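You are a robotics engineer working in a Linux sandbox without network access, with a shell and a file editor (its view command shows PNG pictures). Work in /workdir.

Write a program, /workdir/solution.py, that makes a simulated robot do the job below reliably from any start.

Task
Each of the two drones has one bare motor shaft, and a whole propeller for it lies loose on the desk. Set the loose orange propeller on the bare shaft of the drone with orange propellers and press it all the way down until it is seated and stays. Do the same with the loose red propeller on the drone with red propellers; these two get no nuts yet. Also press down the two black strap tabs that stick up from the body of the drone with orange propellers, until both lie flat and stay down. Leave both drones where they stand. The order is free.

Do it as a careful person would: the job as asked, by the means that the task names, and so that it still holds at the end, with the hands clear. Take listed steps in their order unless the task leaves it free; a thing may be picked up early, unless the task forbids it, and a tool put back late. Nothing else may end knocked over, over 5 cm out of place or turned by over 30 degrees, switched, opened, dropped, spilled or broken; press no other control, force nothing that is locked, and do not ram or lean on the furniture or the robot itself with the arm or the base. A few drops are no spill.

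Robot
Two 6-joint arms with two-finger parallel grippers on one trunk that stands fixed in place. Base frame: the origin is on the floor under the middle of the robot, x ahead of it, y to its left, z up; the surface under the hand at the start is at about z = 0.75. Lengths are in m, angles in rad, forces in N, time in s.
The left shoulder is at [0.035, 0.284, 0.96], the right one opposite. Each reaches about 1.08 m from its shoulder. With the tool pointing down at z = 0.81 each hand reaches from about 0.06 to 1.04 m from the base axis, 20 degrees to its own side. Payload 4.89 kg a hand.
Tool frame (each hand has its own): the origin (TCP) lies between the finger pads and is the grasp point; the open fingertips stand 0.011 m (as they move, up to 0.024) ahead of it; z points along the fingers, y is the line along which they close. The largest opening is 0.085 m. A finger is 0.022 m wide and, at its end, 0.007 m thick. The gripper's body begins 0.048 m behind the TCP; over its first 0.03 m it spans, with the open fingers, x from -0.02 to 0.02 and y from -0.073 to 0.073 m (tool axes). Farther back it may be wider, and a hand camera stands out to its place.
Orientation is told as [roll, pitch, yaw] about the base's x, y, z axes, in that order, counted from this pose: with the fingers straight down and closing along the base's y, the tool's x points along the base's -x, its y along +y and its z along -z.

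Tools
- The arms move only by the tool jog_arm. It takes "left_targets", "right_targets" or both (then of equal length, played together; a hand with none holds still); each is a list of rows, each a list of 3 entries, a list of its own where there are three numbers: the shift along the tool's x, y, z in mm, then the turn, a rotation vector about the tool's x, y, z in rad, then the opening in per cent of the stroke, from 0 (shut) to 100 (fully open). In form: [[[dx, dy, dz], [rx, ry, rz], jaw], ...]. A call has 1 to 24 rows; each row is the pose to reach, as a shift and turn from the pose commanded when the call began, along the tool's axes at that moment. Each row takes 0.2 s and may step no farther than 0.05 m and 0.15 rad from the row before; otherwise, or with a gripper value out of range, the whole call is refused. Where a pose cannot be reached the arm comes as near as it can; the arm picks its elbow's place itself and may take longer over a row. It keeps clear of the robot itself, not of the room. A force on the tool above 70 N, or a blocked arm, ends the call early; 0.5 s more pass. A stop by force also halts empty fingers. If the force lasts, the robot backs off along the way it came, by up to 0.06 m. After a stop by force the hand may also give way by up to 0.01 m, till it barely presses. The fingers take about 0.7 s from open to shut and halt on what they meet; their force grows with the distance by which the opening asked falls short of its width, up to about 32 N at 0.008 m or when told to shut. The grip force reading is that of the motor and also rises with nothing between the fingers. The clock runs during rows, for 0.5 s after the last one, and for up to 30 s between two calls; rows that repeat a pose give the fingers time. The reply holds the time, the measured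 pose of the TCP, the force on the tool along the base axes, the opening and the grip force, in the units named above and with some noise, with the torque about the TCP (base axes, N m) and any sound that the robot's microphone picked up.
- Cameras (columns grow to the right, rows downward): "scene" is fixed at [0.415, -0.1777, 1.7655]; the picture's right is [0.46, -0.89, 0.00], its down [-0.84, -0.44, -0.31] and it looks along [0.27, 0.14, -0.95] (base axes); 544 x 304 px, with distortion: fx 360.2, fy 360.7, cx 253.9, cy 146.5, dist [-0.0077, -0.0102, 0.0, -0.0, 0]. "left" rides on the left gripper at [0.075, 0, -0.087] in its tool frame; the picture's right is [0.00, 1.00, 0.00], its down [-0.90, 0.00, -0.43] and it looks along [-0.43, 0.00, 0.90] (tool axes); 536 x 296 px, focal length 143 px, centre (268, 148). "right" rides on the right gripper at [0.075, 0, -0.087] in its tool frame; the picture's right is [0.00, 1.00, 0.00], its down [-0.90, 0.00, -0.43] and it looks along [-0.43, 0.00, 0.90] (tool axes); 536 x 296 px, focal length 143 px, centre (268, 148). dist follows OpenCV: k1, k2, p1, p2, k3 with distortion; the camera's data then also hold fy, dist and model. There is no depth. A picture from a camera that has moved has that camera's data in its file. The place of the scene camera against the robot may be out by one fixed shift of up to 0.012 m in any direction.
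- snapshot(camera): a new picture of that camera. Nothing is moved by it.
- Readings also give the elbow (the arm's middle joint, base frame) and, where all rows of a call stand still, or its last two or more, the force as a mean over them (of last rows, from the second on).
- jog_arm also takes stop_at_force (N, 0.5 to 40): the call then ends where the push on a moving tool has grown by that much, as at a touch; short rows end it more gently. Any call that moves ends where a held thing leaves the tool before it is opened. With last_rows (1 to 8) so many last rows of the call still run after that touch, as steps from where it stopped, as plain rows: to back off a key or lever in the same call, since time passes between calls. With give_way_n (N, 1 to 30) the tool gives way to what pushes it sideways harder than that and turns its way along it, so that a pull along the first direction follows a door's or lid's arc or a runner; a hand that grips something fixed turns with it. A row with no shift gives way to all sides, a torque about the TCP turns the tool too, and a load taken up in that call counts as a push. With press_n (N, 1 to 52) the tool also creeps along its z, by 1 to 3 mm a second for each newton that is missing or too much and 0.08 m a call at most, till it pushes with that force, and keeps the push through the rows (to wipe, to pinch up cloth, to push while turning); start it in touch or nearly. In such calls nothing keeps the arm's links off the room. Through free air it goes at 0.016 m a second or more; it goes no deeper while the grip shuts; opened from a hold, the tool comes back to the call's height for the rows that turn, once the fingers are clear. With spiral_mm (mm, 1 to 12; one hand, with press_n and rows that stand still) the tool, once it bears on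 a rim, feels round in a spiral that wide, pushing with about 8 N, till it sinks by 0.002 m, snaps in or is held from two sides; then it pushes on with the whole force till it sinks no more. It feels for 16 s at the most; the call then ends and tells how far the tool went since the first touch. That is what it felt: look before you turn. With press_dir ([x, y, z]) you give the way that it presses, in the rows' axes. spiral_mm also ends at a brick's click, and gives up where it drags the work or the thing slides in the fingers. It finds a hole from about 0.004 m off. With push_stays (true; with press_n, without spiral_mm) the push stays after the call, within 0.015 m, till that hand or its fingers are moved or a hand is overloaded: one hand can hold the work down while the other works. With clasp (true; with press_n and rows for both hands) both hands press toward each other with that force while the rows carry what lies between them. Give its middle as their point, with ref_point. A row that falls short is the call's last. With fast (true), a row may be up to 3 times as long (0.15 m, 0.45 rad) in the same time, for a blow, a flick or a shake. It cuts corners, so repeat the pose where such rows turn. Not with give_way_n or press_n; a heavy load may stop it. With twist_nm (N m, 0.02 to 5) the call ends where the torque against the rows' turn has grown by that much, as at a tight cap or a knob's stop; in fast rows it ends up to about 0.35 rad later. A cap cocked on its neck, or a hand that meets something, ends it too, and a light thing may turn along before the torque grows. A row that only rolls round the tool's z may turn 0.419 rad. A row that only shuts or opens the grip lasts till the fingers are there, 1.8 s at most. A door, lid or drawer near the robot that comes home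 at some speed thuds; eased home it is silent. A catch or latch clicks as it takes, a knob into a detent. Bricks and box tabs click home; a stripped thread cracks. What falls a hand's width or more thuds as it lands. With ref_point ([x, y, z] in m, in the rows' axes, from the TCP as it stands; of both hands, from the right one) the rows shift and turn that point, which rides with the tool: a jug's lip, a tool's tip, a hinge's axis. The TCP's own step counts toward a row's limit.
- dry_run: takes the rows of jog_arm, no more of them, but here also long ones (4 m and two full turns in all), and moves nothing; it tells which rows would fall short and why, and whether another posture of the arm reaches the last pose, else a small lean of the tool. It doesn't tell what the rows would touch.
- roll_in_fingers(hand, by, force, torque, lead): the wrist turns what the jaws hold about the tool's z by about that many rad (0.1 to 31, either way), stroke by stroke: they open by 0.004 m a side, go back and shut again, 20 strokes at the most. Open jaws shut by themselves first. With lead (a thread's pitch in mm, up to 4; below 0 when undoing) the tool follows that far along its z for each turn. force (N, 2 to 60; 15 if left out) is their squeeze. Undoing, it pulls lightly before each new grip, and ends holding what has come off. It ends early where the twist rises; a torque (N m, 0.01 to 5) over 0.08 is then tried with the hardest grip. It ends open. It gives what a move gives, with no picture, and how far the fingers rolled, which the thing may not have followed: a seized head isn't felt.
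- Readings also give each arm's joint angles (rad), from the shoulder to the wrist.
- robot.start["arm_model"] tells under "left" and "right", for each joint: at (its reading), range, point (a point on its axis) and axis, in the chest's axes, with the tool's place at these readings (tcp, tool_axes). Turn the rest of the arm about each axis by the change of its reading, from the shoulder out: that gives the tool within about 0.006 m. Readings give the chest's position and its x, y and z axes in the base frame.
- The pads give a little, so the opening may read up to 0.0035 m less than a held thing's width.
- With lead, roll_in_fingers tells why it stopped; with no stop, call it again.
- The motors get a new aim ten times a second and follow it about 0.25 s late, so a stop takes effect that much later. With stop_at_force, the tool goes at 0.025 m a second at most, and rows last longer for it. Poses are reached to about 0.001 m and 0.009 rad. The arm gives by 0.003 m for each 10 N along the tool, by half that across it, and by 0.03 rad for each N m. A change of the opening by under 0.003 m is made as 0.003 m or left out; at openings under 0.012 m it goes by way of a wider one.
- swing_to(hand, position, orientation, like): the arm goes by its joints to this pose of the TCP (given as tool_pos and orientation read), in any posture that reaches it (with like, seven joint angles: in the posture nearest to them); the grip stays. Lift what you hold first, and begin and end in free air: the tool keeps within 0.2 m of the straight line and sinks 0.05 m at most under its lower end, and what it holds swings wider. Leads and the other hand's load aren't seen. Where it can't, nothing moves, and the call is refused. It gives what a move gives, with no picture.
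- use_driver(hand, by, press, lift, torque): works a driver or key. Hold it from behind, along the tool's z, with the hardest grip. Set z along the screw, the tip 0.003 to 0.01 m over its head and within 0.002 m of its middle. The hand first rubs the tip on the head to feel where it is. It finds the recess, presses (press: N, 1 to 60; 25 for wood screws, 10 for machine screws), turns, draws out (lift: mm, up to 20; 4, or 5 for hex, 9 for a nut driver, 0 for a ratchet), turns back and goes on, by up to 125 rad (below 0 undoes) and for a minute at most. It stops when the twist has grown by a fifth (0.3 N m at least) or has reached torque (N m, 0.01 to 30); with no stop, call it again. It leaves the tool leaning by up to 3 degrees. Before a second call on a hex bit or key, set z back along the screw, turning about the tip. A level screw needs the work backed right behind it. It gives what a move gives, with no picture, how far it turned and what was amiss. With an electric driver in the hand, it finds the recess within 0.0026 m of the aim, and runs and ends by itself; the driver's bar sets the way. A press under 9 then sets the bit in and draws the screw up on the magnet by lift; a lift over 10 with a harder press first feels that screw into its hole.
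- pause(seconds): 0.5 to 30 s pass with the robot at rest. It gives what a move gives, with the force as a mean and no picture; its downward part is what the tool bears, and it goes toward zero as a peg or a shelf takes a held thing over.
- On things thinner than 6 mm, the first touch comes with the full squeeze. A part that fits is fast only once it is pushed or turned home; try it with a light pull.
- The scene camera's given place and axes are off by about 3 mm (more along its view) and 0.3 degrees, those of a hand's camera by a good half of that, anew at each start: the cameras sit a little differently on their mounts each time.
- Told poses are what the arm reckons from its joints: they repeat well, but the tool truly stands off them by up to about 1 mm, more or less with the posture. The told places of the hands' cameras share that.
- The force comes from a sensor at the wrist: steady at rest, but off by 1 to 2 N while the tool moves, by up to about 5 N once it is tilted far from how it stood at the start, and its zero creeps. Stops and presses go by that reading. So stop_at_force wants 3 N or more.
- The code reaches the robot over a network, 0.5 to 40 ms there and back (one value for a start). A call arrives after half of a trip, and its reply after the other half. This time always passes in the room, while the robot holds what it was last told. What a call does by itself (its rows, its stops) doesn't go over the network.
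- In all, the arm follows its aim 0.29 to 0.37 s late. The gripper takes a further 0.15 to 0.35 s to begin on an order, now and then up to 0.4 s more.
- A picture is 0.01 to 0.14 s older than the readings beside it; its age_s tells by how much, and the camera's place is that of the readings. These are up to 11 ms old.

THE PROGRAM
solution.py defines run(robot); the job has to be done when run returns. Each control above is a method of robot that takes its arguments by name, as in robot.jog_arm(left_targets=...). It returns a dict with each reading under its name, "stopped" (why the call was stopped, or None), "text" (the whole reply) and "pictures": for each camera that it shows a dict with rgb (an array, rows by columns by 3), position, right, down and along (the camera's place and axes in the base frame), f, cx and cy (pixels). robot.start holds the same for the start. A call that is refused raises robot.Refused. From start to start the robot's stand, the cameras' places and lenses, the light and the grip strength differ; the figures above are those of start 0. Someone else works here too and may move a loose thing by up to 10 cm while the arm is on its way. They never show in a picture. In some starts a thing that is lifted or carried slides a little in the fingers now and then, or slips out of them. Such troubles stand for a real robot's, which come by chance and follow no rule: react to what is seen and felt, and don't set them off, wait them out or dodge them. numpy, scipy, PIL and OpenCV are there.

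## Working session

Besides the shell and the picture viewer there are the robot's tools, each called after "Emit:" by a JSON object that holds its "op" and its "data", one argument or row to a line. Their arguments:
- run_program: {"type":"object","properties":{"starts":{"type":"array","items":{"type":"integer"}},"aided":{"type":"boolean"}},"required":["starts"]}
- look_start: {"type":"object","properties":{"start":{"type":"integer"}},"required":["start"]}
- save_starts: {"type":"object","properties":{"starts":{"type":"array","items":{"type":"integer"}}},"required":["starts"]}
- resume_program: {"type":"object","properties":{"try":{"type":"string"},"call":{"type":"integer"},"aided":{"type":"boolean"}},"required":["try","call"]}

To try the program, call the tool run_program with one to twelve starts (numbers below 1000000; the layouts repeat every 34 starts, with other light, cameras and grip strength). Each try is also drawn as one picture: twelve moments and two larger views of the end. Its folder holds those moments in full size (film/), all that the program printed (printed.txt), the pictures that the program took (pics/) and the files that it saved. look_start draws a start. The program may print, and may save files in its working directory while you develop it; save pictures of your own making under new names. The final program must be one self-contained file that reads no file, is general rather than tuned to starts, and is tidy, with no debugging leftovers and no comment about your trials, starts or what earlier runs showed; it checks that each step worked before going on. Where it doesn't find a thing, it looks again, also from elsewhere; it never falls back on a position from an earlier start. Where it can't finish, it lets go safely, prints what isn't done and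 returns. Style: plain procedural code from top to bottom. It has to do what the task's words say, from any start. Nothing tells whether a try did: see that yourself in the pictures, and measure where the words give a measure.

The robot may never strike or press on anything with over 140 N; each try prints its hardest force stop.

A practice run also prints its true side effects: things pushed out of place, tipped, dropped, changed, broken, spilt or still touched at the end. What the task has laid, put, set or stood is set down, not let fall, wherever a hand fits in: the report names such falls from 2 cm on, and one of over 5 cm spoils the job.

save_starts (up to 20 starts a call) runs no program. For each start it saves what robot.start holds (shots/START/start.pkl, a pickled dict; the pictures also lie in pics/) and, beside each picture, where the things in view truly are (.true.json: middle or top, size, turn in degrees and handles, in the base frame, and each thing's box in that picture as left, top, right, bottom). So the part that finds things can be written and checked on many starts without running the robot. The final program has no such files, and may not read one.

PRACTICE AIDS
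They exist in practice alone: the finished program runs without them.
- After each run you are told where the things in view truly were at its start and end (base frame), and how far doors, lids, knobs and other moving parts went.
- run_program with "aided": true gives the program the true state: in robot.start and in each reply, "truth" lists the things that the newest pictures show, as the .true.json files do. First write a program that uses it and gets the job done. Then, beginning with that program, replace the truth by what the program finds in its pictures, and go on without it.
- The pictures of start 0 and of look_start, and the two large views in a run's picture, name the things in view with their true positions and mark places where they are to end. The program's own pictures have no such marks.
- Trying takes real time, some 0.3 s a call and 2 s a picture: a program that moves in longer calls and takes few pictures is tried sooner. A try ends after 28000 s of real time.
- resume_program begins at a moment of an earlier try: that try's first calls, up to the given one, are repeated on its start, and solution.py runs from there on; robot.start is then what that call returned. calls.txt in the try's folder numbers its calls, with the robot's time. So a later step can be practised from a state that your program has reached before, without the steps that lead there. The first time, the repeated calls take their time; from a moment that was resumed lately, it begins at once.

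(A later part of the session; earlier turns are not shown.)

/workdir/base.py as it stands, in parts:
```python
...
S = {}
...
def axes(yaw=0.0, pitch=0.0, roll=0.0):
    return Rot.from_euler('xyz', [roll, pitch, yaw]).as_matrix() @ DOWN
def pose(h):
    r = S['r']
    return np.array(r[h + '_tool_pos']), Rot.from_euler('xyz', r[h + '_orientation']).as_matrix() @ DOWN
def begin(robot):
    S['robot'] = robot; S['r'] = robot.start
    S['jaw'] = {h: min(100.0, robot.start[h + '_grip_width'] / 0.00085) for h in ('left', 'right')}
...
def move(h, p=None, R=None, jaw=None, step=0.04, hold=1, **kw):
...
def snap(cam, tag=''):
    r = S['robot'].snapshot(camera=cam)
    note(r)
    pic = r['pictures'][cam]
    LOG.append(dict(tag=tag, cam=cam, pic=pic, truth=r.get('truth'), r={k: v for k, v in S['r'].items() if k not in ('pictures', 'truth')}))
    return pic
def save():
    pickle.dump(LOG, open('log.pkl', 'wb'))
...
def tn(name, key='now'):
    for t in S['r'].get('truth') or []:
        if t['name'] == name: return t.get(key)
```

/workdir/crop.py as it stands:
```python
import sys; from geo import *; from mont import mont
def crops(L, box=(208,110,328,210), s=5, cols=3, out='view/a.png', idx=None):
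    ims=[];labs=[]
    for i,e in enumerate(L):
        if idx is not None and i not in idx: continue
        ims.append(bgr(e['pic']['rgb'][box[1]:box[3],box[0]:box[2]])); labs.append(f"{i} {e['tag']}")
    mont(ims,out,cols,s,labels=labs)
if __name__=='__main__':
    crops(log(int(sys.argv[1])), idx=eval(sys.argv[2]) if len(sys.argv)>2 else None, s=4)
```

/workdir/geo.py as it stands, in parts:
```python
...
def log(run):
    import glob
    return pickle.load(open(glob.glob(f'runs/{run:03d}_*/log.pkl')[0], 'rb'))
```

Emit:
{"op": "run_program", "data": {
  "starts": [1,2,3,4,5,6,7,8],
  "aided": true
}}

```text
start 1: the program ran to its end; ended at 142 s after 93 calls; force stops 0; side effects: none; picture: runs/009_start1/film.png
truly, at the start (base frame, m): amber drone nose port motor middle [0.695, -0.155, 0.776], turned to -0.0 degrees (shut 0.0, open 360.0); red drone nose starboard motor middle [0.715, 0.259, 0.776], turned to 0.0 degrees (shut 0.0, open 360.0); amber drone nose strap tab middle [0.789, -0.025, 0.808], turned to 70.0 degrees (shut 0.0, open 70.0); amber drone tail strap tab middle [0.814, -0.151, 0.817], turned to 70.0 degrees (shut 0.0, open 70.0); amber nose port propeller middle [0.7, -0.346, 0.757], turned -90.0 degrees; red nose port propeller middle [0.69, 0.069, 0.786], turned -89.0 degrees; red drone nose port motor middle [0.686, 0.081, 0.775], turned to 0.3 degrees (shut 0.0, open 360.0); red drone nose strap tab middle [0.777, 0.197, 0.796], turned to -0.0 degrees (shut 0.0, open 70.0); red drone nose battery strap middle [0.772, 0.172, 0.79], slid to -0.0 (shut -0.003, open 0.003); red-propeller drone middle [0.767, 0.159, 0.777], turned -99.0 degrees; amber nose starboard propeller middle [0.727, 0.038, 0.788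], turned -90.0 degrees; amber drone nose starboard motor middle [0.723, 0.026, 0.776], turned to -0.1 degrees (shut 0.0, open 360.0); amber tail port propeller middle [0.818, -0.171, 0.788], turned -90.0 degrees; amber drone nose battery strap middle [0.781, -0.08, 0.797], slid to -0.0 (shut -0.003, open 0.003); red drone tail strap tab middle [0.807, 0.115, 0.797], turned to -0.0 degrees (shut 0.0, open 70.0); red drone tail battery strap middle [0.812, 0.14, 0.792], slid to -0.0 (shut -0.003, open 0.003)
truly, at the end (base frame, m): amber drone nose port motor middle [0.695, -0.157, 0.776], turned to -6.6 degrees (shut 0.0, open 360.0); red drone nose starboard motor middle [0.722, 0.258, 0.776], turned to -289.5 degrees (shut 0.0, open 360.0); amber drone nose strap tab middle [0.784, -0.057, 0.81], turned to -0.0 degrees (shut 0.0, open 70.0); amber drone tail strap tab middle [0.819, -0.119, 0.81], turned to -0.0 degrees (shut 0.0, open 70.0); drone video goggles middle [0.743, -0.542, 0.801], turned -20.0 degrees; red nose starboard propeller middle [0.686, 0.233, 0.762], turned -124.0 degrees; tied strap bundle middle [0.83, 0.298, 0.77], turned -89.0 degrees; amber nose port propeller middle [0.687, -0.17, 0.788], turned -120.0 degrees; red drone nose strap tab middle [0.78, 0.194, 0.796], turned to -0.0 degrees (shut 0.0, open 70.0); padded pouch middle [0.87, -0.327, 0.77]; red drone nose battery strap middle [0.775, 0.169, 0.79], slid to -0.0 (shut -0.003, open 0.003); yellow battery plug middle [0.899, 0.474, 0.754], turned -180.0 degrees; propeller nut middle [0.853, 0.23, 0.793], turned -84.0 degrees; yellow battery black lead middle [0.893, 0.548, 0.758]; red tail starboard propeller middle [0.849, 0.242, 0.786], turned -84.0 degrees; yellow battery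 red lead middle [0.901, 0.549, 0.762]
truly, parts that move: amber drone nose port motor turns from 0 (shut) to 360 (open) degrees: -0 at the start, -7.2 to -0 on the way, -6.6 at the end; red drone nose starboard motor turns from 0 (shut) to 360 (open) degrees: 0 at the start, -289.5 to 0 on the way, -289.5 at the end; amber drone nose strap tab turns from 0 (shut) to 70 (open) degrees: 70 at the start, -0 to 70 on the way, -0 at the end; amber drone tail strap tab turns from 0 (shut) to 70 (open) degrees: 70 at the start, -0 to 70 on the way, -0 at the end; red drone nose port motor turns from 0 (shut) to 360 (open) degrees: 0.3 at the start, 0.3 to 0.3 on the way, 0.3 at the end; red drone nose strap tab turns from 0 (shut) to 70 (open) degrees: -0 at the start, -0 to -0 on the way, -0 at the end; red drone nose battery strap slides from -3 (shut) to 3 (open) mm: -0 at the start, -0 to -0 on the way, -0 at the end; amber drone nose starboard motor turns from 0 (shut) to 360 (open) degrees: -0.1 at the start, -1.2 to -0.1 on the way, -1.2 at the end
amber drone nose strap tab 0.8398 [] ['heard: click']
amber drone tail strap tab 0.8421 [] ['heard: click']
amber nose port propeller touch 0.0238 w 0.0136 1 []
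[]
[]
0.0133 {'name': 'amber nose port propeller', 'centre': [0.688, -0.17, 0.814], 'size': [0.097, 0.112, 0.008], 'yaw': -113.0, 'tilt': 2, 'foot_top_z': [0.807, 0.821]}
[ 0.7055 -0.1571  0.8052] ['the right tool went since the first touch: [0.0008, -0.0009, -0.0147]', 'heard: snap', 'stopped in row 4 (right hand): it sank and bears again, or is held from two sides; the commanded pose is now the measured one']
[0.783, 0.793]
red nose starboard propeller touch 0.0237 w 0.0136 0 []
[]
[]
0.0133 {'name': 'red nose starboard propeller', 'centre': [0.703, 0.26, 0.815], 'size': [0.107, 0.109, 0.008], 'yaw': -143.0, 'tilt': 3, 'foot_top_z': [0.807, 0.823]}
[0.724  0.2548 0.8119] ['the left tool went since the first touch: [-0.0015, -0.0057, -0.0058]']
[0.726, 0.798]

start 2: the program ran to its end; ended at 119 s after 91 calls; force stops 0; side effects: none; picture: runs/009_start2/film.png
truly, at the start (base frame, m): amber drone nose port motor middle [0.745, -0.205, 0.776], turned to -0.0 degrees (shut 0.0, open 360.0); red drone nose starboard motor middle [0.765, 0.209, 0.776], turned to 0.0 degrees (shut 0.0, open 360.0); amber drone nose strap tab middle [0.839, -0.075, 0.808], turned to 70.0 degrees (shut 0.0, open 70.0); amber drone tail strap tab middle [0.864, -0.201, 0.817], turned to 70.0 degrees (shut 0.0, open 70.0); amber nose port propeller middle [0.75, -0.396, 0.757], turned -90.0 degrees; red drone nose strap tab middle [0.827, 0.147, 0.796], turned to -0.0 degrees (shut 0.0, open 70.0); red drone nose battery strap middle [0.822, 0.122, 0.79], slid to -0.0 (shut -0.003, open 0.003); red nose port propeller middle [0.74, 0.019, 0.786], turned -89.0 degrees; amber drone nose battery strap middle [0.831, -0.13, 0.797], slid to -0.0 (shut -0.003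, open 0.003); red drone nose port motor middle [0.736, 0.031, 0.775], turned to 0.3 degrees (shut 0.0, open 360.0); red-propeller drone middle [0.817, 0.109, 0.777], turned -99.0 degrees; amber-propeller drone middle [0.825, -0.126, 0.777], turned -99.0 degrees; red drone tail battery strap middle [0.861, 0.09, 0.792], slid to -0.0 (shut -0.003, open 0.003); amber tail port propeller middle [0.868, -0.221, 0.788], turned -90.0 degrees; red drone tail strap tab middle [0.857, 0.065, 0.797], turned to -0.0 degrees (shut 0.0, open 70.0); red nose starboard propeller middle [0.763, 0.371, 0.754], turned -90.0 degrees
truly, at the end (base frame, m): amber drone nose port motor middle [0.745, -0.206, 0.776], turned to -7.6 degrees (shut 0.0, open 360.0); red drone nose starboard motor middle [0.762, 0.209, 0.776], turned to -57.8 degrees (shut 0.0, open 360.0); amber drone nose strap tab middle [0.834, -0.107, 0.81], turned to -0.0 degrees (shut 0.0, open 70.0); amber drone tail strap tab middle [0.869, -0.169, 0.81], turned to -0.0 degrees (shut 0.0, open 70.0); drone video goggles middle [0.793, -0.592, 0.801], turned -20.0 degrees; amber nose port propeller middle [0.737, -0.219, 0.788], turned -118.0 degrees; red nose starboard propeller middle [0.751, 0.209, 0.786], turned -140.0 degrees; padded pouch middle [0.92, -0.377, 0.77]; amber tail port propeller middle [0.868, -0.221, 0.788], turned -90.0 degrees; tied strap bundle middle [0.878, 0.248, 0.77], turned -89.0 degrees; amber drone tail port motor middle [0.877, -0.228, 0.776], turned to -0.0 degrees (shut 0.0, open 360.0)
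truly, parts that move: amber drone nose port motor turns from 0 (shut) to 360 (open) degrees: -0 at the start, -8.3 to -0 on the way, -7.6 at the end; red drone nose starboard motor turns from 0 (shut) to 360 (open) degrees: 0 at the start, -62.7 to 0 on the way, -57.8 at the end; amber drone nose strap tab turns from 0 (shut) to 70 (open) degrees: 70 at the start, -0 to 70 on the way, -0 at the end; amber drone tail strap tab turns from 0 (shut) to 70 (open) degrees: 70 at the start, -0 to 70 on the way, -0 at the end; red drone nose strap tab turns from 0 (shut) to 70 (open) degrees: -0 at the start, -0 to -0 on the way, -0 at the end; red drone nose battery strap slides from -3 (shut) to 3 (open) mm: -0 at the start, -0 to -0 on the way, -0 at the end; amber drone nose battery strap slides from -3 (shut) to 3 (open) mm: -0 at the start, -0 to 0.2 on the way, 0.2 at the end; red drone nose port motor turns from 0 (shut) to 360 (open) degrees: 0.3 at the start, 0.3 to 0.3 on the way, 0.3 at the end
amber drone nose strap tab 0.8398 [] ['heard: click']
amber drone tail strap tab 0.8424 [] ['heard: click']
amber nose port propeller touch 0.0243 w 0.0137 1 []
[]
[]
0.0137 {'name': 'amber nose port propeller', 'centre': [0.737, -0.22, 0.814], 'size': [0.097, 0.112, 0.008], 'yaw': -115.0, 'tilt': 0, 'foot_top_z': [0.809, 0.819]}
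[ 0.7555 -0.2063  0.8059] ['the right tool went since the first touch: [0.0005, -0.0002, -0.0036]', 'heard: snap', 'stopped in row 4 (right hand): it sank and bears again, or is held from two sides; the commanded pose is now the measured one']
[0.783, 0.793]
red nose starboard propeller touch 0.024 w 0.0133 1 []
[]
[]
0.0133 {'name': 'red nose starboard propeller', 'centre': [0.752, 0.209, 0.814], 'size': [0.107, 0.109, 0.008], 'yaw': -143.0, 'tilt': 1, 'foot_top_z': [0.809, 0.818]}
[0.773  0.2098 0.804 ] ['the left tool went since the first touch: [-0.0026, 0.0005, -0.014]', 'heard: snap', 'stopped in row 4 (left hand): it sank and bears again, or is held from two sides; the commanded pose is now the measured one']
[0.781, 0.791]

start 3: the program ran to its end; ended at 124 s after 93 calls; force stops 0; side effects: none; picture: runs/009_start3/film.png
truly, at the start (base frame, m): amber drone nose port motor middle [0.695, -0.205, 0.776], turned to -0.0 degrees (shut 0.0, open 360.0); red drone nose starboard motor middle [0.715, 0.209, 0.776], turned to 0.0 degrees (shut 0.0, open 360.0); amber drone nose strap tab middle [0.789, -0.075, 0.808], turned to 70.0 degrees (shut 0.0, open 70.0); amber drone tail strap tab middle [0.814, -0.201, 0.817], turned to 70.0 degrees (shut 0.0, open 70.0); red drone nose strap tab middle [0.777, 0.147, 0.796], turned to -0.0 degrees (shut 0.0, open 70.0); red drone nose battery strap middle [0.772, 0.122, 0.79], slid to -0.0 (shut -0.003, open 0.003); red-propeller drone middle [0.767, 0.109, 0.777], turned -99.0 degrees; red tail starboard propeller middle [0.844, 0.199, 0.786], turned -90.0 degrees; tied strap bundle middle [0.831, 0.247, 0.77], turned -88.0 degrees; red drone tail starboard motor middle [0.847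, 0.187, 0.776], turned to -0.3 degrees (shut 0.0, open 360.0); red drone tail battery strap middle [0.811, 0.09, 0.792], slid to -0.0 (shut -0.003, open 0.003); red nose starboard propeller middle [0.713, 0.371, 0.754], turned -90.0 degrees; red nose port propeller middle [0.69, 0.019, 0.786], turned -89.0 degrees; red drone tail strap tab middle [0.807, 0.065, 0.797], turned to -0.0 degrees (shut 0.0, open 70.0); red drone nose port motor middle [0.686, 0.031, 0.775], turned to 0.3 degrees (shut 0.0, open 360.0); red drone power socket middle [0.865, 0.099, 0.807], turned to 8.0 degrees (shut -15.0, open 45.0)
truly, at the end (base frame, m): amber drone nose port motor middle [0.695, -0.206, 0.776], turned to 4.7 degrees (shut 0.0, open 360.0); red drone nose starboard motor middle [0.716, 0.21, 0.776], turned to 1.3 degrees (shut 0.0, open 360.0); amber drone nose strap tab middle [0.784, -0.106, 0.81], turned to -0.0 degrees (shut 0.0, open 70.0); amber drone tail strap tab middle [0.82, -0.167, 0.81], turned to -0.0 degrees (shut 0.0, open 70.0); drone video goggles middle [0.743, -0.592, 0.801], turned -20.0 degrees; amber nose port propeller middle [0.687, -0.219, 0.788], turned -119.0 degrees; red nose starboard propeller middle [0.704, 0.21, 0.786], turned -139.0 degrees; padded pouch middle [0.87, -0.377, 0.77]; amber tail port propeller middle [0.819, -0.22, 0.788], turned -89.0 degrees; tied strap bundle middle [0.83, 0.247, 0.77], turned -88.0 degrees; yellow battery black lead middle [0.893, 0.498, 0.758]; amber drone tail port motor middle [0.828, -0.227, 0.776], turned to -0.0 degrees (shut 0.0, open 360.0); yellow battery red lead middle [0.901, 0.499, 0.762]; yellow battery plug middle [0.899, 0.424, 0.754], turned -180.0 degrees; red drone nose strap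 tab middle [0.776, 0.147, 0.796], turned to -0.0 degrees (shut 0.0, open 70.0); yellow battery middle [0.895, 0.6, 0.768], turned -90.0 degrees
truly, parts that move: amber drone nose port motor turns from 0 (shut) to 360 (open) degrees: -0 at the start, -0 to 8.1 on the way, 4.7 at the end; red drone nose starboard motor turns from 0 (shut) to 360 (open) degrees: 0 at the start, -0.1 to 1.8 on the way, 1.3 at the end; amber drone nose strap tab turns from 0 (shut) to 70 (open) degrees: 70 at the start, -0 to 70 on the way, -0 at the end; amber drone tail strap tab turns from 0 (shut) to 70 (open) degrees: 70 at the start, -0 to 70 on the way, -0 at the end; red drone nose strap tab turns from 0 (shut) to 70 (open) degrees: -0 at the start, -0 to -0 on the way, -0 at the end; red drone nose battery strap slides from -3 (shut) to 3 (open) mm: -0 at the start, -0 to -0 on the way, -0 at the end; red drone tail starboard motor turns from 0 (shut) to 360 (open) degrees: -0.3 at the start, -0.3 to -0.3 on the way, -0.3 at the end; red drone tail battery strap slides from -3 (shut) to 3 (open) mm: -0 at the start, -0 to -0 on the way, -0 at the end
amber drone nose strap tab 0.8405 [] ['heard: click']
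amber drone tail strap tab 0.8422 [] ['heard: click']
amber nose port propeller touch 0.0242 w 0.0136 1 []
[]
[]
0.0136 {'name': 'amber nose port propeller', 'centre': [0.686, -0.218, 0.814], 'size': [0.097, 0.112, 0.008], 'yaw': -117.0, 'tilt': 0, 'foot_top_z': [0.809, 0.819]}
[ 0.7063 -0.2073  0.805 ] ['the right tool went since the first touch: [0.0014, -0.0019, -0.0148]', 'heard: snap', 'stopped in row 4 (right hand): it sank and bears again, or is held from two sides; the commanded pose is now the measured one']
[0.783, 0.794]
red nose starboard propeller touch 0.0234 w 0.0136 1 []
[]
[]
0.0136 {'name': 'red nose starboard propeller', 'centre': [0.703, 0.21, 0.814], 'size': [0.107, 0.109, 0.008], 'yaw': -140.0, 'tilt': 0, 'foot_top_z': [0.809, 0.818]}
[0.7254 0.2105 0.8025] ['the left tool went since the first touch: [0.0001, 0.0004, -0.0044]', 'heard: snap', 'stopped in row 4 (left hand): it sank and bears again, or is held from two sides; the commanded pose is now the measured one']
[0.78, 0.791]

start 4: the program ran to its end; ended at 128 s after 91 calls; force stops 0; side effects: none; picture: runs/009_start4/film.png
truly, at the start (base frame, m): amber drone nose port motor middle [0.745, -0.255, 0.776], turned to -0.0 degrees (shut 0.0, open 360.0); red drone nose starboard motor middle [0.765, 0.159, 0.776], turned to 0.0 degrees (shut 0.0, open 360.0); amber drone nose strap tab middle [0.839, -0.125, 0.808], turned to 70.0 degrees (shut 0.0, open 70.0); amber drone tail strap tab middle [0.864, -0.251, 0.817], turned to 70.0 degrees (shut 0.0, open 70.0); amber nose port propeller middle [0.75, -0.446, 0.757], turned -90.0 degrees; amber drone nose battery strap middle [0.831, -0.18, 0.797], slid to -0.0 (shut -0.003, open 0.003); amber tail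 port propeller middle [0.868, -0.271, 0.788], turned -90.0 degrees; amber drone tail port motor middle [0.877, -0.278, 0.776], turned to -0.0 degrees (shut 0.0, open 360.0); amber drone tail battery strap middle [0.873, -0.196, 0.797], slid to -0.0 (shut -0.003, open 0.003); amber-propeller drone middle [0.825, -0.176, 0.777], turned -99.0 degrees; red drone nose strap tab middle [0.827, 0.097, 0.796], turned to -0.0 degrees (shut 0.0, open 70.0); red nose starboard propeller middle [0.763, 0.321, 0.754], turned -90.0 degrees; red nose port propeller middle [0.74, -0.031, 0.786], turned -89.0 degrees; red drone nose battery strap middle [0.822, 0.072, 0.79], slid to -0.0 (shut -0.003, open 0.003); red drone nose port motor middle [0.736, -0.019, 0.775], turned to 0.3 degrees (shut 0.0, open 360.0); padded pouch middle [0.92, -0.427, 0.77]
truly, at the end (base frame, m): red drone nose starboard motor middle [0.759, 0.165, 0.776], turned to 80.1 degrees (shut 0.0, open 360.0); amber drone nose strap tab middle [0.833, -0.157, 0.81], turned to -0.0 degrees (shut 0.0, open 70.0); amber drone tail strap tab middle [0.87, -0.217, 0.81], turned to -0.0 degrees (shut 0.0, open 70.0); amber nose port propeller middle [0.738, -0.271, 0.788], turned -118.0 degrees; drone video goggles middle [0.793, -0.642, 0.801], turned -20.0 degrees; amber tail port propeller middle [0.869, -0.27, 0.788], turned -89.0 degrees; red nose starboard propeller middle [0.758, 0.161, 0.788], turned -140.0 degrees; padded pouch middle [0.92, -0.427, 0.77]; amber drone nose battery strap middle [0.83, -0.18, 0.797], slid to -0.0 (shut -0.003, open 0.003); amber-propeller drone middle [0.824, -0.176, 0.777], turned -98.0 degrees
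truly, parts that move: amber drone nose port motor turns from 0 (shut) to 360 (open) degrees: -0 at the start, -2 to -0 on the way, -2 at the end; red drone nose starboard motor turns from 0 (shut) to 360 (open) degrees: 0 at the start, 0 to 80.1 on the way, 80.1 at the end; amber drone nose strap tab turns from 0 (shut) to 70 (open) degrees: 70 at the start, -0 to 70 on the way, -0 at the end; amber drone tail strap tab turns from 0 (shut) to 70 (open) degrees: 70 at the start, -0 to 70 on the way, -0 at the end; amber drone nose battery strap slides from -3 (shut) to 3 (open) mm: -0 at the start, -0 to -0 on the way, -0 at the end; amber drone tail port motor turns from 0 (shut) to 360 (open) degrees: -0 at the start, -0 to -0 on the way, -0 at the end; amber drone tail battery strap slides from -3 (shut) to 3 (open) mm: -0 at the start, -0 to 0.2 on the way, 0.2 at the end; red drone nose strap tab turns from 0 (shut) to 70 (open) degrees: -0 at the start, -0 to -0 on the way, -0 at the end
amber drone nose strap tab 0.8399 [] ['heard: click']
amber drone tail strap tab 0.8422 [] ['heard: click']
amber nose port propeller touch 0.0239 w 0.0136 0 []
[]
[]
0.0136 {'name': 'amber nose port propeller', 'centre': [0.736, -0.269, 0.814], 'size': [0.097, 0.112, 0.008], 'yaw': -117.0, 'tilt': 0, 'foot_top_z': [0.809, 0.818]}
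[ 0.7562 -0.2569  0.8053] ['the right tool went since the first touch: [0.0005, -0.0005, -0.0039]', 'heard: snap', 'stopped in row 4 (right hand): it sank and bears again, or is held from two sides; the commanded pose is now the measured one']
[0.778, 0.793]
red nose starboard propeller touch 0.0241 w 0.0136 1 []
[]
[]
0.0136 {'name': 'red nose starboard propeller', 'centre': [0.752, 0.159, 0.814], 'size': [0.107, 0.109, 0.008], 'yaw': -141.0, 'tilt': 1, 'foot_top_z': [0.809, 0.818]}
[0.7808 0.1597 0.8019] ['the left tool went since the first touch: [0.0056, 0.0001, -0.0179]', 'stopped in row 4 (left hand): it sank and bears again, or is held from two sides; the commanded pose is now the measured one']
[0.765, 0.811]

start 5: the program ran to its end; ended at 132 s after 91 calls; force stops 0; side effects: red drone prop1 tipped; picture: runs/009_start5/film.png
truly, at the start (base frame, m): amber drone nose port motor middle [0.695, -0.155, 0.776], turned to -0.0 degrees (shut 0.0, open 360.0); red drone nose starboard motor middle [0.715, 0.259, 0.776], turned to 0.0 degrees (shut 0.0, open 360.0); amber drone nose strap tab middle [0.789, -0.025, 0.808], turned to 70.0 degrees (shut 0.0, open 70.0); amber drone tail strap tab middle [0.814, -0.151, 0.817], turned to 70.0 degrees (shut 0.0, open 70.0); amber tail port propeller middle [0.818, -0.171, 0.788], turned -90.0 degrees; amber nose port propeller middle [0.7, -0.346, 0.757], turned -90.0 degrees; amber drone nose battery strap middle [0.781, -0.08, 0.797], slid to -0.0 (shut -0.003, open 0.003); amber drone tail port motor middle [0.827, -0.178, 0.776], turned to -0.0 degrees (shut 0.0, open 360.0); amber drone tail battery strap middle [0.823, -0.096, 0.797], slid to -0.0 (shut -0.003, open 0.003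); amber-propeller drone middle [0.775, -0.076, 0.777], turned -99.0 degrees; amber drone power socket middle [0.871, -0.099, 0.805], turned to 32.0 degrees (shut -15.0, open 45.0); red drone nose strap tab middle [0.777, 0.197, 0.796], turned to -0.0 degrees (shut 0.0, open 70.0); amber drone power wires middle [0.86, -0.091, 0.787], turned to -0.0 degrees (shut -10.0, open 10.0); padded pouch middle [0.87, -0.327, 0.77]; red drone nose battery strap middle [0.772, 0.172, 0.79], slid to -0.0 (shut -0.003, open 0.003); red nose starboard propeller middle [0.713, 0.421, 0.754], turned -90.0 degrees
truly, at the end (base frame, m): amber drone nose port motor middle [0.695, -0.156, 0.776], turned to -4.1 degrees (shut 0.0, open 360.0); red drone nose starboard motor middle [0.713, 0.27, 0.773], turned to -107.9 degrees (shut 0.0, open 360.0); amber drone nose strap tab middle [0.784, -0.057, 0.81], turned to -0.0 degrees (shut 0.0, open 70.0); amber drone tail strap tab middle [0.819, -0.118, 0.81], turned to -0.0 degrees (shut 0.0, open 70.0); drone video goggles middle [0.743, -0.542, 0.801], turned -20.0 degrees; red nose starboard propeller middle [0.705, 0.251, 0.789], turned -142.0 degrees; red drone nose strap tab middle [0.768, 0.203, 0.796], turned to -0.0 degrees (shut 0.0, open 70.0); tied strap bundle middle [0.828, 0.3, 0.77], turned -90.0 degrees; amber nose port propeller middle [0.687, -0.17, 0.788], turned -118.0 degrees; red drone nose battery strap middle [0.762, 0.179, 0.791], slid to -0.0001 (shut -0.003, open 0.003); padded pouch middle [0.87, -0.327, 0.77]; propeller nut middle [0.842, 0.236, 0.796], turned -92.0 degrees; red tail starboard propeller middle [0.84, 0.249, 0.788], turned -92.0 degrees; red-propeller drone middle [0.755, 0.166, 0.778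], turned -105.0 degrees; red drone tail starboard motor middle [0.843, 0.236, 0.778], turned to 3.1 degrees (shut 0.0, open 360.0); yellow battery plug middle [0.899, 0.474, 0.754], turned -180.0 degrees
truly, parts that move: amber drone nose port motor turns from 0 (shut) to 360 (open) degrees: -0 at the start, -4.6 to -0 on the way, -4.1 at the end; red drone nose starboard motor turns from 0 (shut) to 360 (open) degrees: 0 at the start, -109.3 to 0 on the way, -107.9 at the end; amber drone nose strap tab turns from 0 (shut) to 70 (open) degrees: 70 at the start, -0 to 70 on the way, -0 at the end; amber drone tail strap tab turns from 0 (shut) to 70 (open) degrees: 70 at the start, -0 to 70 on the way, -0 at the end; amber drone nose battery strap slides from -3 (shut) to 3 (open) mm: -0 at the start, -0 to 0.3 on the way, 0.3 at the end; amber drone tail port motor turns from 0 (shut) to 360 (open) degrees: -0 at the start, -0 to -0 on the way, -0 at the end; amber drone tail battery strap slides from -3 (shut) to 3 (open) mm: -0 at the start, -0.2 to -0 on the way, -0.2 at the end; amber drone power socket turns from -15 (shut) to 45 (open) degrees: 32 at the start, 32 to 32 on the way, 32 at the end
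amber drone nose strap tab 0.8415 [] ['heard: click']
amber drone tail strap tab 0.8425 [] ['heard: click']
amber nose port propeller touch 0.0243 w 0.0135 1 []
[]
[]
0.0135 {'name': 'amber nose port propeller', 'centre': [0.687, -0.171, 0.813], 'size': [0.097, 0.112, 0.008], 'yaw': -117.0, 'tilt': 0, 'foot_top_z': [0.808, 0.817]}
[ 0.7061 -0.156   0.8056] ['the right tool went since the first touch: [0.0003, -0.0004, -0.0036]', 'heard: snap', 'stopped in row 4 (right hand): it sank and bears again, or is held from two sides; the commanded pose is now the measured one']
[0.783, 0.793]
red nose starboard propeller touch 0.024 w 0.0135 0 []
[]
[]
0.0135 {'name': 'red nose starboard propeller', 'centre': [0.702, 0.258, 0.814], 'size': [0.107, 0.109, 0.008], 'yaw': -140.0, 'tilt': 0, 'foot_top_z': [0.81, 0.819]}
[0.725  0.2578 0.8159] ['the left tool went since the first touch: [-0.0006, -0.0011, -0.0013]']
[0.726, 0.852]

start 6: the program ran to its end; ended at 136 s after 93 calls; force stops 0; side effects: none; picture: runs/009_start6/film.png
truly, at the start (base frame, m): amber drone nose port motor middle [0.745, -0.205, 0.776], turned to -0.0 degrees (shut 0.0, open 360.0); red drone nose starboard motor middle [0.765, 0.209, 0.776], turned to 0.0 degrees (shut 0.0, open 360.0); amber drone nose strap tab middle [0.839, -0.075, 0.808], turned to 70.0 degrees (shut 0.0, open 70.0); amber drone tail strap tab middle [0.864, -0.201, 0.817], turned to 70.0 degrees (shut 0.0, open 70.0); amber nose port propeller middle [0.75, -0.396, 0.757], turned -90.0 degrees; drone video goggles middle [0.793, -0.592, 0.801], turned -20.0 degrees; red nose port propeller middle [0.74, 0.019, 0.786], turned -89.0 degrees; red drone nose port motor middle [0.736, 0.031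, 0.775], turned to 0.3 degrees (shut 0.0, open 360.0); padded pouch middle [0.92, -0.377, 0.77]; amber tail port propeller middle [0.868, -0.221, 0.788], turned -90.0 degrees; red drone nose strap tab middle [0.827, 0.147, 0.796], turned to -0.0 degrees (shut 0.0, open 70.0); red drone nose battery strap middle [0.822, 0.122, 0.79], slid to -0.0 (shut -0.003, open 0.003); amber nose starboard propeller middle [0.777, -0.012, 0.788], turned -90.0 degrees; amber drone tail port motor middle [0.877, -0.228, 0.776], turned to -0.0 degrees (shut 0.0, open 360.0); red-propeller drone middle [0.817, 0.109, 0.777], turned -99.0 degrees; amber drone nose starboard motor middle [0.773, -0.024, 0.776], turned to -0.1 degrees (shut 0.0, open 360.0)
truly, at the end (base frame, m): amber drone nose port motor middle [0.744, -0.206, 0.776], turned to -39.0 degrees (shut 0.0, open 360.0); red drone nose starboard motor middle [0.761, 0.208, 0.776], turned to -26.8 degrees (shut 0.0, open 360.0); amber drone nose strap tab middle [0.833, -0.106, 0.81], turned to -0.0 degrees (shut 0.0, open 70.0); amber drone tail strap tab middle [0.869, -0.168, 0.81], turned to -0.0 degrees (shut 0.0, open 70.0); drone video goggles middle [0.793, -0.592, 0.801], turned -20.0 degrees; amber nose port propeller middle [0.737, -0.22, 0.788], turned -117.0 degrees; red nose starboard propeller middle [0.75, 0.207, 0.786], turned -138.0 degrees; padded pouch middle [0.92, -0.377, 0.77]; amber tail port propeller middle [0.868, -0.22, 0.788], turned -89.0 degrees; tied strap bundle middle [0.878, 0.25, 0.77], turned -90.0 degrees; amber drone tail port motor middle [0.877, -0.227, 0.776], turned to -0.0 degrees (shut 0.0, open 360.0)
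truly, parts that move: amber drone nose port motor turns from 0 (shut) to 360 (open) degrees: -0 at the start, -40.4 to -0 on the way, -39 at the end; red drone nose starboard motor turns from 0 (shut) to 360 (open) degrees: 0 at the start, -30.6 to 0 on the way, -26.8 at the end; amber drone nose strap tab turns from 0 (shut) to 70 (open) degrees: 70 at the start, -0 to 70 on the way, -0 at the end; amber drone tail strap tab turns from 0 (shut) to 70 (open) degrees: 70 at the start, -0 to 70 on the way, -0 at the end; red drone nose port motor turns from 0 (shut) to 360 (open) degrees: 0.3 at the start, 0.3 to 0.3 on the way, 0.3 at the end; red drone nose strap tab turns from 0 (shut) to 70 (open) degrees: -0 at the start, -0 to -0 on the way, -0 at the end; red drone nose battery strap slides from -3 (shut) to 3 (open) mm: -0 at the start, -0 to -0 on the way, -0 at the end; amber drone tail port motor turns from 0 (shut) to 360 (open) degrees: -0 at the start, -0 to -0 on the way, -0 at the end
amber drone nose strap tab 0.8401 [] ['heard: click']
amber drone tail strap tab 0.8433 [] ['heard: click']
amber nose port propeller touch 0.0244 w 0.0136 0 []
[]
[]
0.0136 {'name': 'amber nose port propeller', 'centre': [0.738, -0.217, 0.814], 'size': [0.097, 0.112, 0.008], 'yaw': -116.0, 'tilt': 0, 'foot_top_z': [0.81, 0.819]}
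[ 0.7562 -0.2077  0.8051] ['the right tool went since the first touch: [0.001, -0.0022, -0.0154]', 'heard: snap', 'stopped in row 4 (right hand): it sank and bears again, or is held from two sides; the commanded pose is now the measured one']
[0.782, 0.793]
red nose starboard propeller touch 0.0243 w 0.0136 0 []
[]
[]
0.0136 {'name': 'red nose starboard propeller', 'centre': [0.753, 0.21, 0.813], 'size': [0.107, 0.109, 0.008], 'yaw': -141.0, 'tilt': 0, 'foot_top_z': [0.809, 0.817]}
[0.7714 0.2095 0.8037] ['the left tool went since the first touch: [-0.0035, -0.0014, -0.0147]', 'heard: snap', 'stopped in row 4 (left hand): it sank and bears again, or is held from two sides; the commanded pose is now the measured one']
[0.781, 0.791]

start 7: the program ran to its end; ended at 118 s after 93 calls; force stops 0; side effects: none; picture: runs/009_start7/film.png
truly, at the start (base frame, m): amber drone nose port motor middle [0.695, -0.205, 0.776], turned to -0.0 degrees (shut 0.0, open 360.0); red drone nose starboard motor middle [0.715, 0.209, 0.776], turned to 0.0 degrees (shut 0.0, open 360.0); amber drone nose strap tab middle [0.789, -0.075, 0.808], turned to 70.0 degrees (shut 0.0, open 70.0); amber drone tail strap tab middle [0.814, -0.201, 0.817], turned to 70.0 degrees (shut 0.0, open 70.0); amber nose port propeller middle [0.7, -0.396, 0.757], turned -90.0 degrees; red nose port propeller middle [0.69, 0.019, 0.786], turned -89.0 degrees; red drone nose port motor middle [0.686, 0.031, 0.775], turned to 0.3 degrees (shut 0.0, open 360.0); amber tail port propeller middle [0.818, -0.221, 0.788], turned -90.0 degrees; amber drone nose battery strap middle [0.781, -0.13, 0.797], slid to -0.0 (shut -0.003, open 0.003); amber drone tail port motor middle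 [0.827, -0.228, 0.776], turned to -0.0 degrees (shut 0.0, open 360.0); red drone nose strap tab middle [0.777, 0.147, 0.796], turned to -0.0 degrees (shut 0.0, open 70.0); red drone nose battery strap middle [0.772, 0.122, 0.79], slid to -0.0 (shut -0.003, open 0.003); amber drone tail battery strap middle [0.823, -0.146, 0.797], slid to -0.0 (shut -0.003, open 0.003); amber-propeller drone middle [0.775, -0.126, 0.777], turned -99.0 degrees; red-propeller drone middle [0.767, 0.109, 0.777], turned -99.0 degrees; amber nose starboard propeller middle [0.727, -0.012, 0.788], turned -90.0 degrees
truly, at the end (base frame, m): amber drone nose port motor middle [0.695, -0.205, 0.776], turned to -1.0 degrees (shut 0.0, open 360.0); red drone nose starboard motor middle [0.715, 0.21, 0.776], turned to 6.8 degrees (shut 0.0, open 360.0); amber drone nose strap tab middle [0.785, -0.107, 0.81], turned to -0.0 degrees (shut 0.0, open 70.0); amber drone tail strap tab middle [0.82, -0.168, 0.81], turned to -0.0 degrees (shut 0.0, open 70.0); drone video goggles middle [0.743, -0.592, 0.801], turned -20.0 degrees; amber nose port propeller middle [0.687, -0.219, 0.788], turned -116.0 degrees; red nose starboard propeller middle [0.704, 0.209, 0.786], turned -138.0 degrees; padded pouch middle [0.87, -0.377, 0.77]; amber tail port propeller middle [0.818, -0.221, 0.788], turned -90.0 degrees; tied strap bundle middle [0.83, 0.247, 0.77], turned -88.0 degrees; amber drone tail port motor middle [0.827, -0.228, 0.776], turned to -0.0 degrees (shut 0.0, open 360.0); yellow battery black lead middle [0.893, 0.498, 0.758]; yellow battery red lead middle [0.901, 0.499, 0.762]; yellow battery plug middle [0.899, 0.424, 0.754], turned -180.0 degrees; red drone nose strap tab middle [0.776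, 0.148, 0.796], turned to -0.0 degrees (shut 0.0, open 70.0); yellow battery middle [0.895, 0.6, 0.768], turned -90.0 degrees
truly, parts that move: amber drone nose port motor turns from 0 (shut) to 360 (open) degrees: -0 at the start, -1.6 to -0 on the way, -1 at the end; red drone nose starboard motor turns from 0 (shut) to 360 (open) degrees: 0 at the start, 0 to 7.3 on the way, 6.8 at the end; amber drone nose strap tab turns from 0 (shut) to 70 (open) degrees: 70 at the start, -0 to 70 on the way, -0 at the end; amber drone tail strap tab turns from 0 (shut) to 70 (open) degrees: 70 at the start, -0 to 70 on the way, -0 at the end; red drone nose port motor turns from 0 (shut) to 360 (open) degrees: 0.3 at the start, 0.3 to 0.3 on the way, 0.3 at the end; amber drone nose battery strap slides from -3 (shut) to 3 (open) mm: -0 at the start, -0 to 0.5 on the way, 0.5 at the end; amber drone tail port motor turns from 0 (shut) to 360 (open) degrees: -0 at the start, -0 to -0 on the way, -0 at the end; red drone nose strap tab turns from 0 (shut) to 70 (open) degrees: -0 at the start, -0 to -0 on the way, -0 at the end
amber drone nose strap tab 0.8416 [] ['heard: click']
amber drone tail strap tab 0.8438 [] ['heard: click']
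amber nose port propeller touch 0.0251 w 0.0135 1 []
[]
[]
0.0135 {'name': 'amber nose port propeller', 'centre': [0.687, -0.218, 0.813], 'size': [0.097, 0.112, 0.008], 'yaw': -117.0, 'tilt': 0, 'foot_top_z': [0.808, 0.817]}
[ 0.7057 -0.2057  0.8069] ['the right tool went since the first touch: [0.0005, -0.0004, -0.0037]', 'heard: snap', 'stopped in row 4 (right hand): it sank and bears again, or is held from two sides; the commanded pose is now the measured one']
[0.782, 0.793]
red nose starboard propeller touch 0.0248 w 0.0133 1 []
[]
[]
0.0135 {'name': 'red nose starboard propeller', 'centre': [0.702, 0.209, 0.813], 'size': [0.107, 0.109, 0.008], 'yaw': -143.0, 'tilt': 1, 'foot_top_z': [0.808, 0.819]}
[0.7263 0.2111 0.8045] ['the left tool went since the first touch: [0.0009, 0.0016, -0.0143]', 'heard: snap', 'stopped in row 4 (left hand): it sank and bears again, or is held from two sides; the commanded pose is now the measured one']
[0.781, 0.791]

start 8: the program ran to its end; ended at 122 s after 91 calls; force stops 0; side effects: none; picture: runs/009_start8/film.png
truly, at the start (base frame, m): amber drone nose port motor middle [0.745, -0.255, 0.776], turned to -0.0 degrees (shut 0.0, open 360.0); red drone nose starboard motor middle [0.765, 0.159, 0.776], turned to 0.0 degrees (shut 0.0, open 360.0); amber drone nose strap tab middle [0.839, -0.125, 0.808], turned to 70.0 degrees (shut 0.0, open 70.0); amber drone tail strap tab middle [0.864, -0.251, 0.817], turned to 70.0 degrees (shut 0.0, open 70.0); red nose port propeller middle [0.74, -0.031, 0.786], turned -89.0 degrees; amber nose port propeller middle [0.75, -0.446, 0.757], turned -90.0 degrees; red drone nose port motor middle [0.736, -0.019, 0.775], turned to 0.3 degrees (shut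 0.0, open 360.0); red drone nose strap tab middle [0.827, 0.097, 0.796], turned to -0.0 degrees (shut 0.0, open 70.0); red drone nose battery strap middle [0.822, 0.072, 0.79], slid to -0.0 (shut -0.003, open 0.003); amber drone nose battery strap middle [0.831, -0.18, 0.797], slid to -0.0 (shut -0.003, open 0.003); red-propeller drone middle [0.817, 0.059, 0.777], turned -99.0 degrees; amber-propeller drone middle [0.825, -0.176, 0.777], turned -99.0 degrees; amber nose starboard propeller middle [0.777, -0.062, 0.788], turned -90.0 degrees; amber tail port propeller middle [0.868, -0.271, 0.788], turned -90.0 degrees; amber drone nose starboard motor middle [0.773, -0.074, 0.776], turned to -0.1 degrees (shut 0.0, open 360.0); amber drone tail battery strap middle [0.873, -0.196, 0.797], slid to -0.0 (shut -0.003, open 0.003)
truly, at the end (base frame, m): amber drone nose port motor middle [0.745, -0.255, 0.776], turned to -0.4 degrees (shut 0.0, open 360.0); red drone nose starboard motor middle [0.766, 0.16, 0.776], turned to -2.0 degrees (shut 0.0, open 360.0); amber drone nose strap tab middle [0.835, -0.157, 0.81], turned to -0.0 degrees (shut 0.0, open 70.0); amber drone tail strap tab middle [0.87, -0.218, 0.81], turned to -0.0 degrees (shut 0.0, open 70.0); amber nose port propeller middle [0.738, -0.269, 0.788], turned -117.0 degrees; drone video goggles middle [0.793, -0.642, 0.801], turned -20.0 degrees; propeller nut middle [0.878, -0.278, 0.795], turned -90.0 degrees; amber tail port propeller middle [0.868, -0.271, 0.788], turned -90.0 degrees; red nose starboard propeller middle [0.754, 0.16, 0.786], turned -142.0 degrees; amber drone tail port motor middle [0.878, -0.278, 0.776], turned to -0.0 degrees (shut 0.0, open 360.0); padded pouch middle [0.92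, -0.427, 0.77]; amber drone nose battery strap middle [0.831, -0.18, 0.797], slid to 0.0003 (shut -0.003, open 0.003); amber-propeller drone middle [0.826, -0.176, 0.777], turned -99.0 degrees
truly, parts that move: amber drone nose port motor turns from 0 (shut) to 360 (open) degrees: -0 at the start, -1.6 to -0 on the way, -0.4 at the end; red drone nose starboard motor turns from 0 (shut) to 360 (open) degrees: 0 at the start, -2 to 0.3 on the way, -2 at the end; amber drone nose strap tab turns from 0 (shut) to 70 (open) degrees: 70 at the start, -0 to 70 on the way, -0 at the end; amber drone tail strap tab turns from 0 (shut) to 70 (open) degrees: 70 at the start, -0 to 70 on the way, -0 at the end; red drone nose port motor turns from 0 (shut) to 360 (open) degrees: 0.3 at the start, 0.3 to 0.3 on the way, 0.3 at the end; red drone nose strap tab turns from 0 (shut) to 70 (open) degrees: -0 at the start, -0 to -0 on the way, -0 at the end; red drone nose battery strap slides from -3 (shut) to 3 (open) mm: -0 at the start, -0 to -0 on the way, -0 at the end; amber drone nose battery strap slides from -3 (shut) to 3 (open) mm: -0 at the start, -0 to 0.3 on the way, 0.3 at the end
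amber drone nose strap tab 0.8403 [] ['heard: click']
amber drone tail strap tab 0.8424 [] ['heard: click']
amber nose port propeller touch 0.0241 w 0.0135 0 []
[]
[]
0.0135 {'name': 'amber nose port propeller', 'centre': [0.736, -0.269, 0.814], 'size': [0.097, 0.112, 0.008], 'yaw': -117.0, 'tilt': 0, 'foot_top_z': [0.81, 0.819]}
[ 0.7563 -0.2556  0.8051] ['the right tool went since the first touch: [0.0002, -0.0004, -0.0037]', 'heard: snap', 'stopped in row 4 (right hand): it sank and bears again, or is held from two sides; the commanded pose is now the measured one']
[0.783, 0.794]
red nose starboard propeller touch 0.0238 w 0.0135 0 []
[]
[]
0.0135 {'name': 'red nose starboard propeller', 'centre': [0.753, 0.159, 0.815], 'size': [0.107, 0.109, 0.008], 'yaw': -140.0, 'tilt': 1, 'foot_top_z': [0.81, 0.819]}
[0.7759 0.1599 0.8032] ['the left tool went since the first touch: [0.0004, 0.0005, -0.0041]', 'heard: snap', 'stopped in row 4 (left hand): it sank and bears again, or is held from two sides; the commanded pose is now the measured one']
[0.78, 0.791]
```

```bash
cd /workdir; cat >> geo.py <<'E'
def logs(run, s): return pickle.load(open(f'runs/{run:03d}_start{s}/log.pkl','rb'))
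E
python3 -c "
from crop import *
L=[]
for s in (1,4,5,3):
    l=[e for e in logs(9,s) if e['cam']=='left' and e['tag'] in ('held','carried','near','pressed')]
    for e in l: e['tag']=f's{s} '+e['tag']
    L+=l
crops(L,box=(188,110,348,205),s=2.7,cols=4)"
```

```text
(no output)
```

View /workdir/view/a.png

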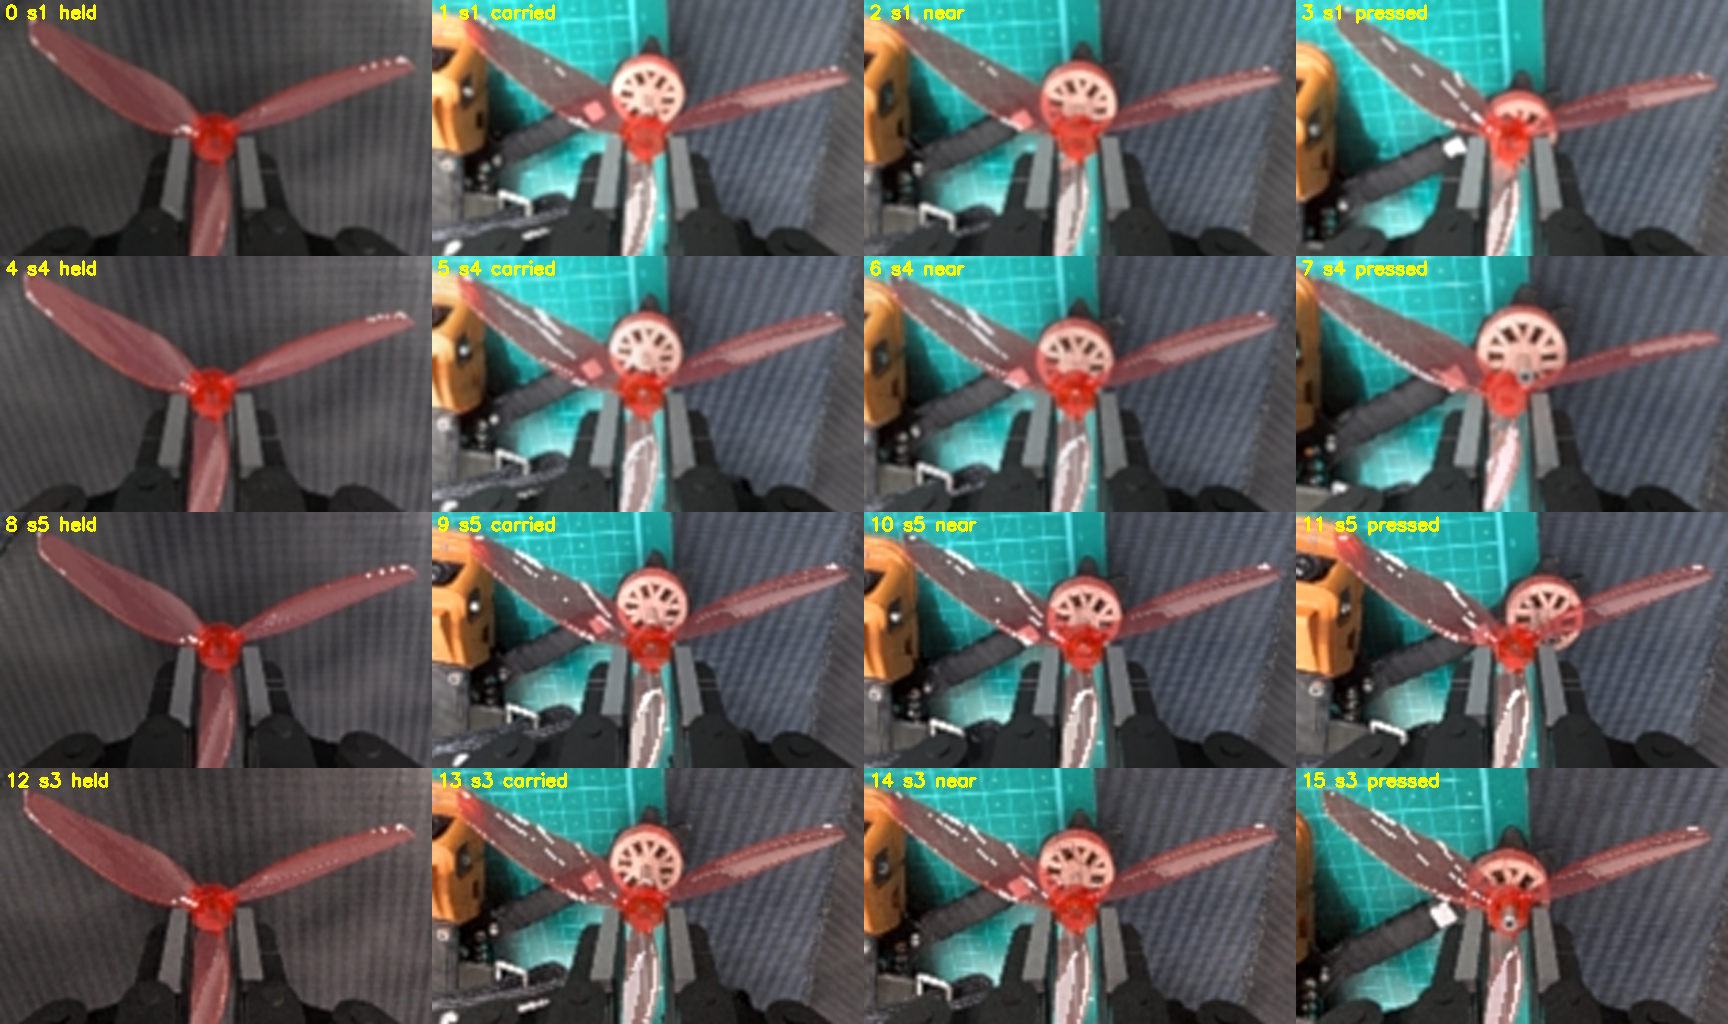

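```bash
cd /workdir; cat > e8.py <<'E'
Z=np.array([0,0,1.])
def heard(): return [l[:30] for l in S['r']['text'].split('\n') if l.startswith(('heard','stopped','the '))]
def run(robot):
    begin(robot)
    for h,hub,yaw,m,name in (('left',np.array([0.7695,0.3295,0.750]),44,np.array([0.7653,0.1592,0]),'red drone nose starboard motor'),('right',np.array([0.750,-0.431,0.753]),30,np.array([0.745,-0.255,0]),'amber drone nose port motor')):
        R=axes(np.radians(yaw)); p=hub-R[:,0]*0.017
        move(h,p+Z*0.05,R,jaw=28,hold=3)
        move(h,p+Z*0.020,R,step=0.003,stop_at_force=4); p[2]=pose(h)[0][2]+0.001; move(h,p,R)
        p=p+R[:,0]*0.010; move(h,p,R,step=0.002,jaw=20,hold=2); move(h,jaw=0,hold=5)
        move(h,p+Z*0.06,R,step=0.01); R=axes(0); c=m-R[:,0]*0.0102
        move(h,c+Z*0.835,R,step=0.02); snap(h,'over')
        for dx in (-2,-1,0,1,2):
            for dy in (-2,-1,0,1,2):
                q=c+[dx/1000,dy/1000,0]
                move(h,q+Z*0.825,R,step=0.005); 
                a,A=pose(h); a=(a+A@[0.0102,0,0.023]-m)*1000
                move(h,q+Z*0.8125,R,step=0.002,stop_at_force=3,hold=2); b,B=pose(h); b2=(b+B@[0.0102,0,0.023]-m)*1000
                print(dx,dy,a[:2].round(1),b2[:2].round(1),b[2],S['r'][h+'_force'],'MISS' if S['r']['stopped'] else 'in',tn(name,'centre'))
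                move(h,b+Z*(0.825-b[2]),R,step=0.005)
        snap(h,'after')
        move(h,p+Z*0.06,R,step=0.02); move(h,p,R,step=0.01); move(h,jaw=25,hold=4); move(h,p+Z*0.2,R)
    save()
E
cat base.py e8.py > solution.py
```

```text
(no output)
```

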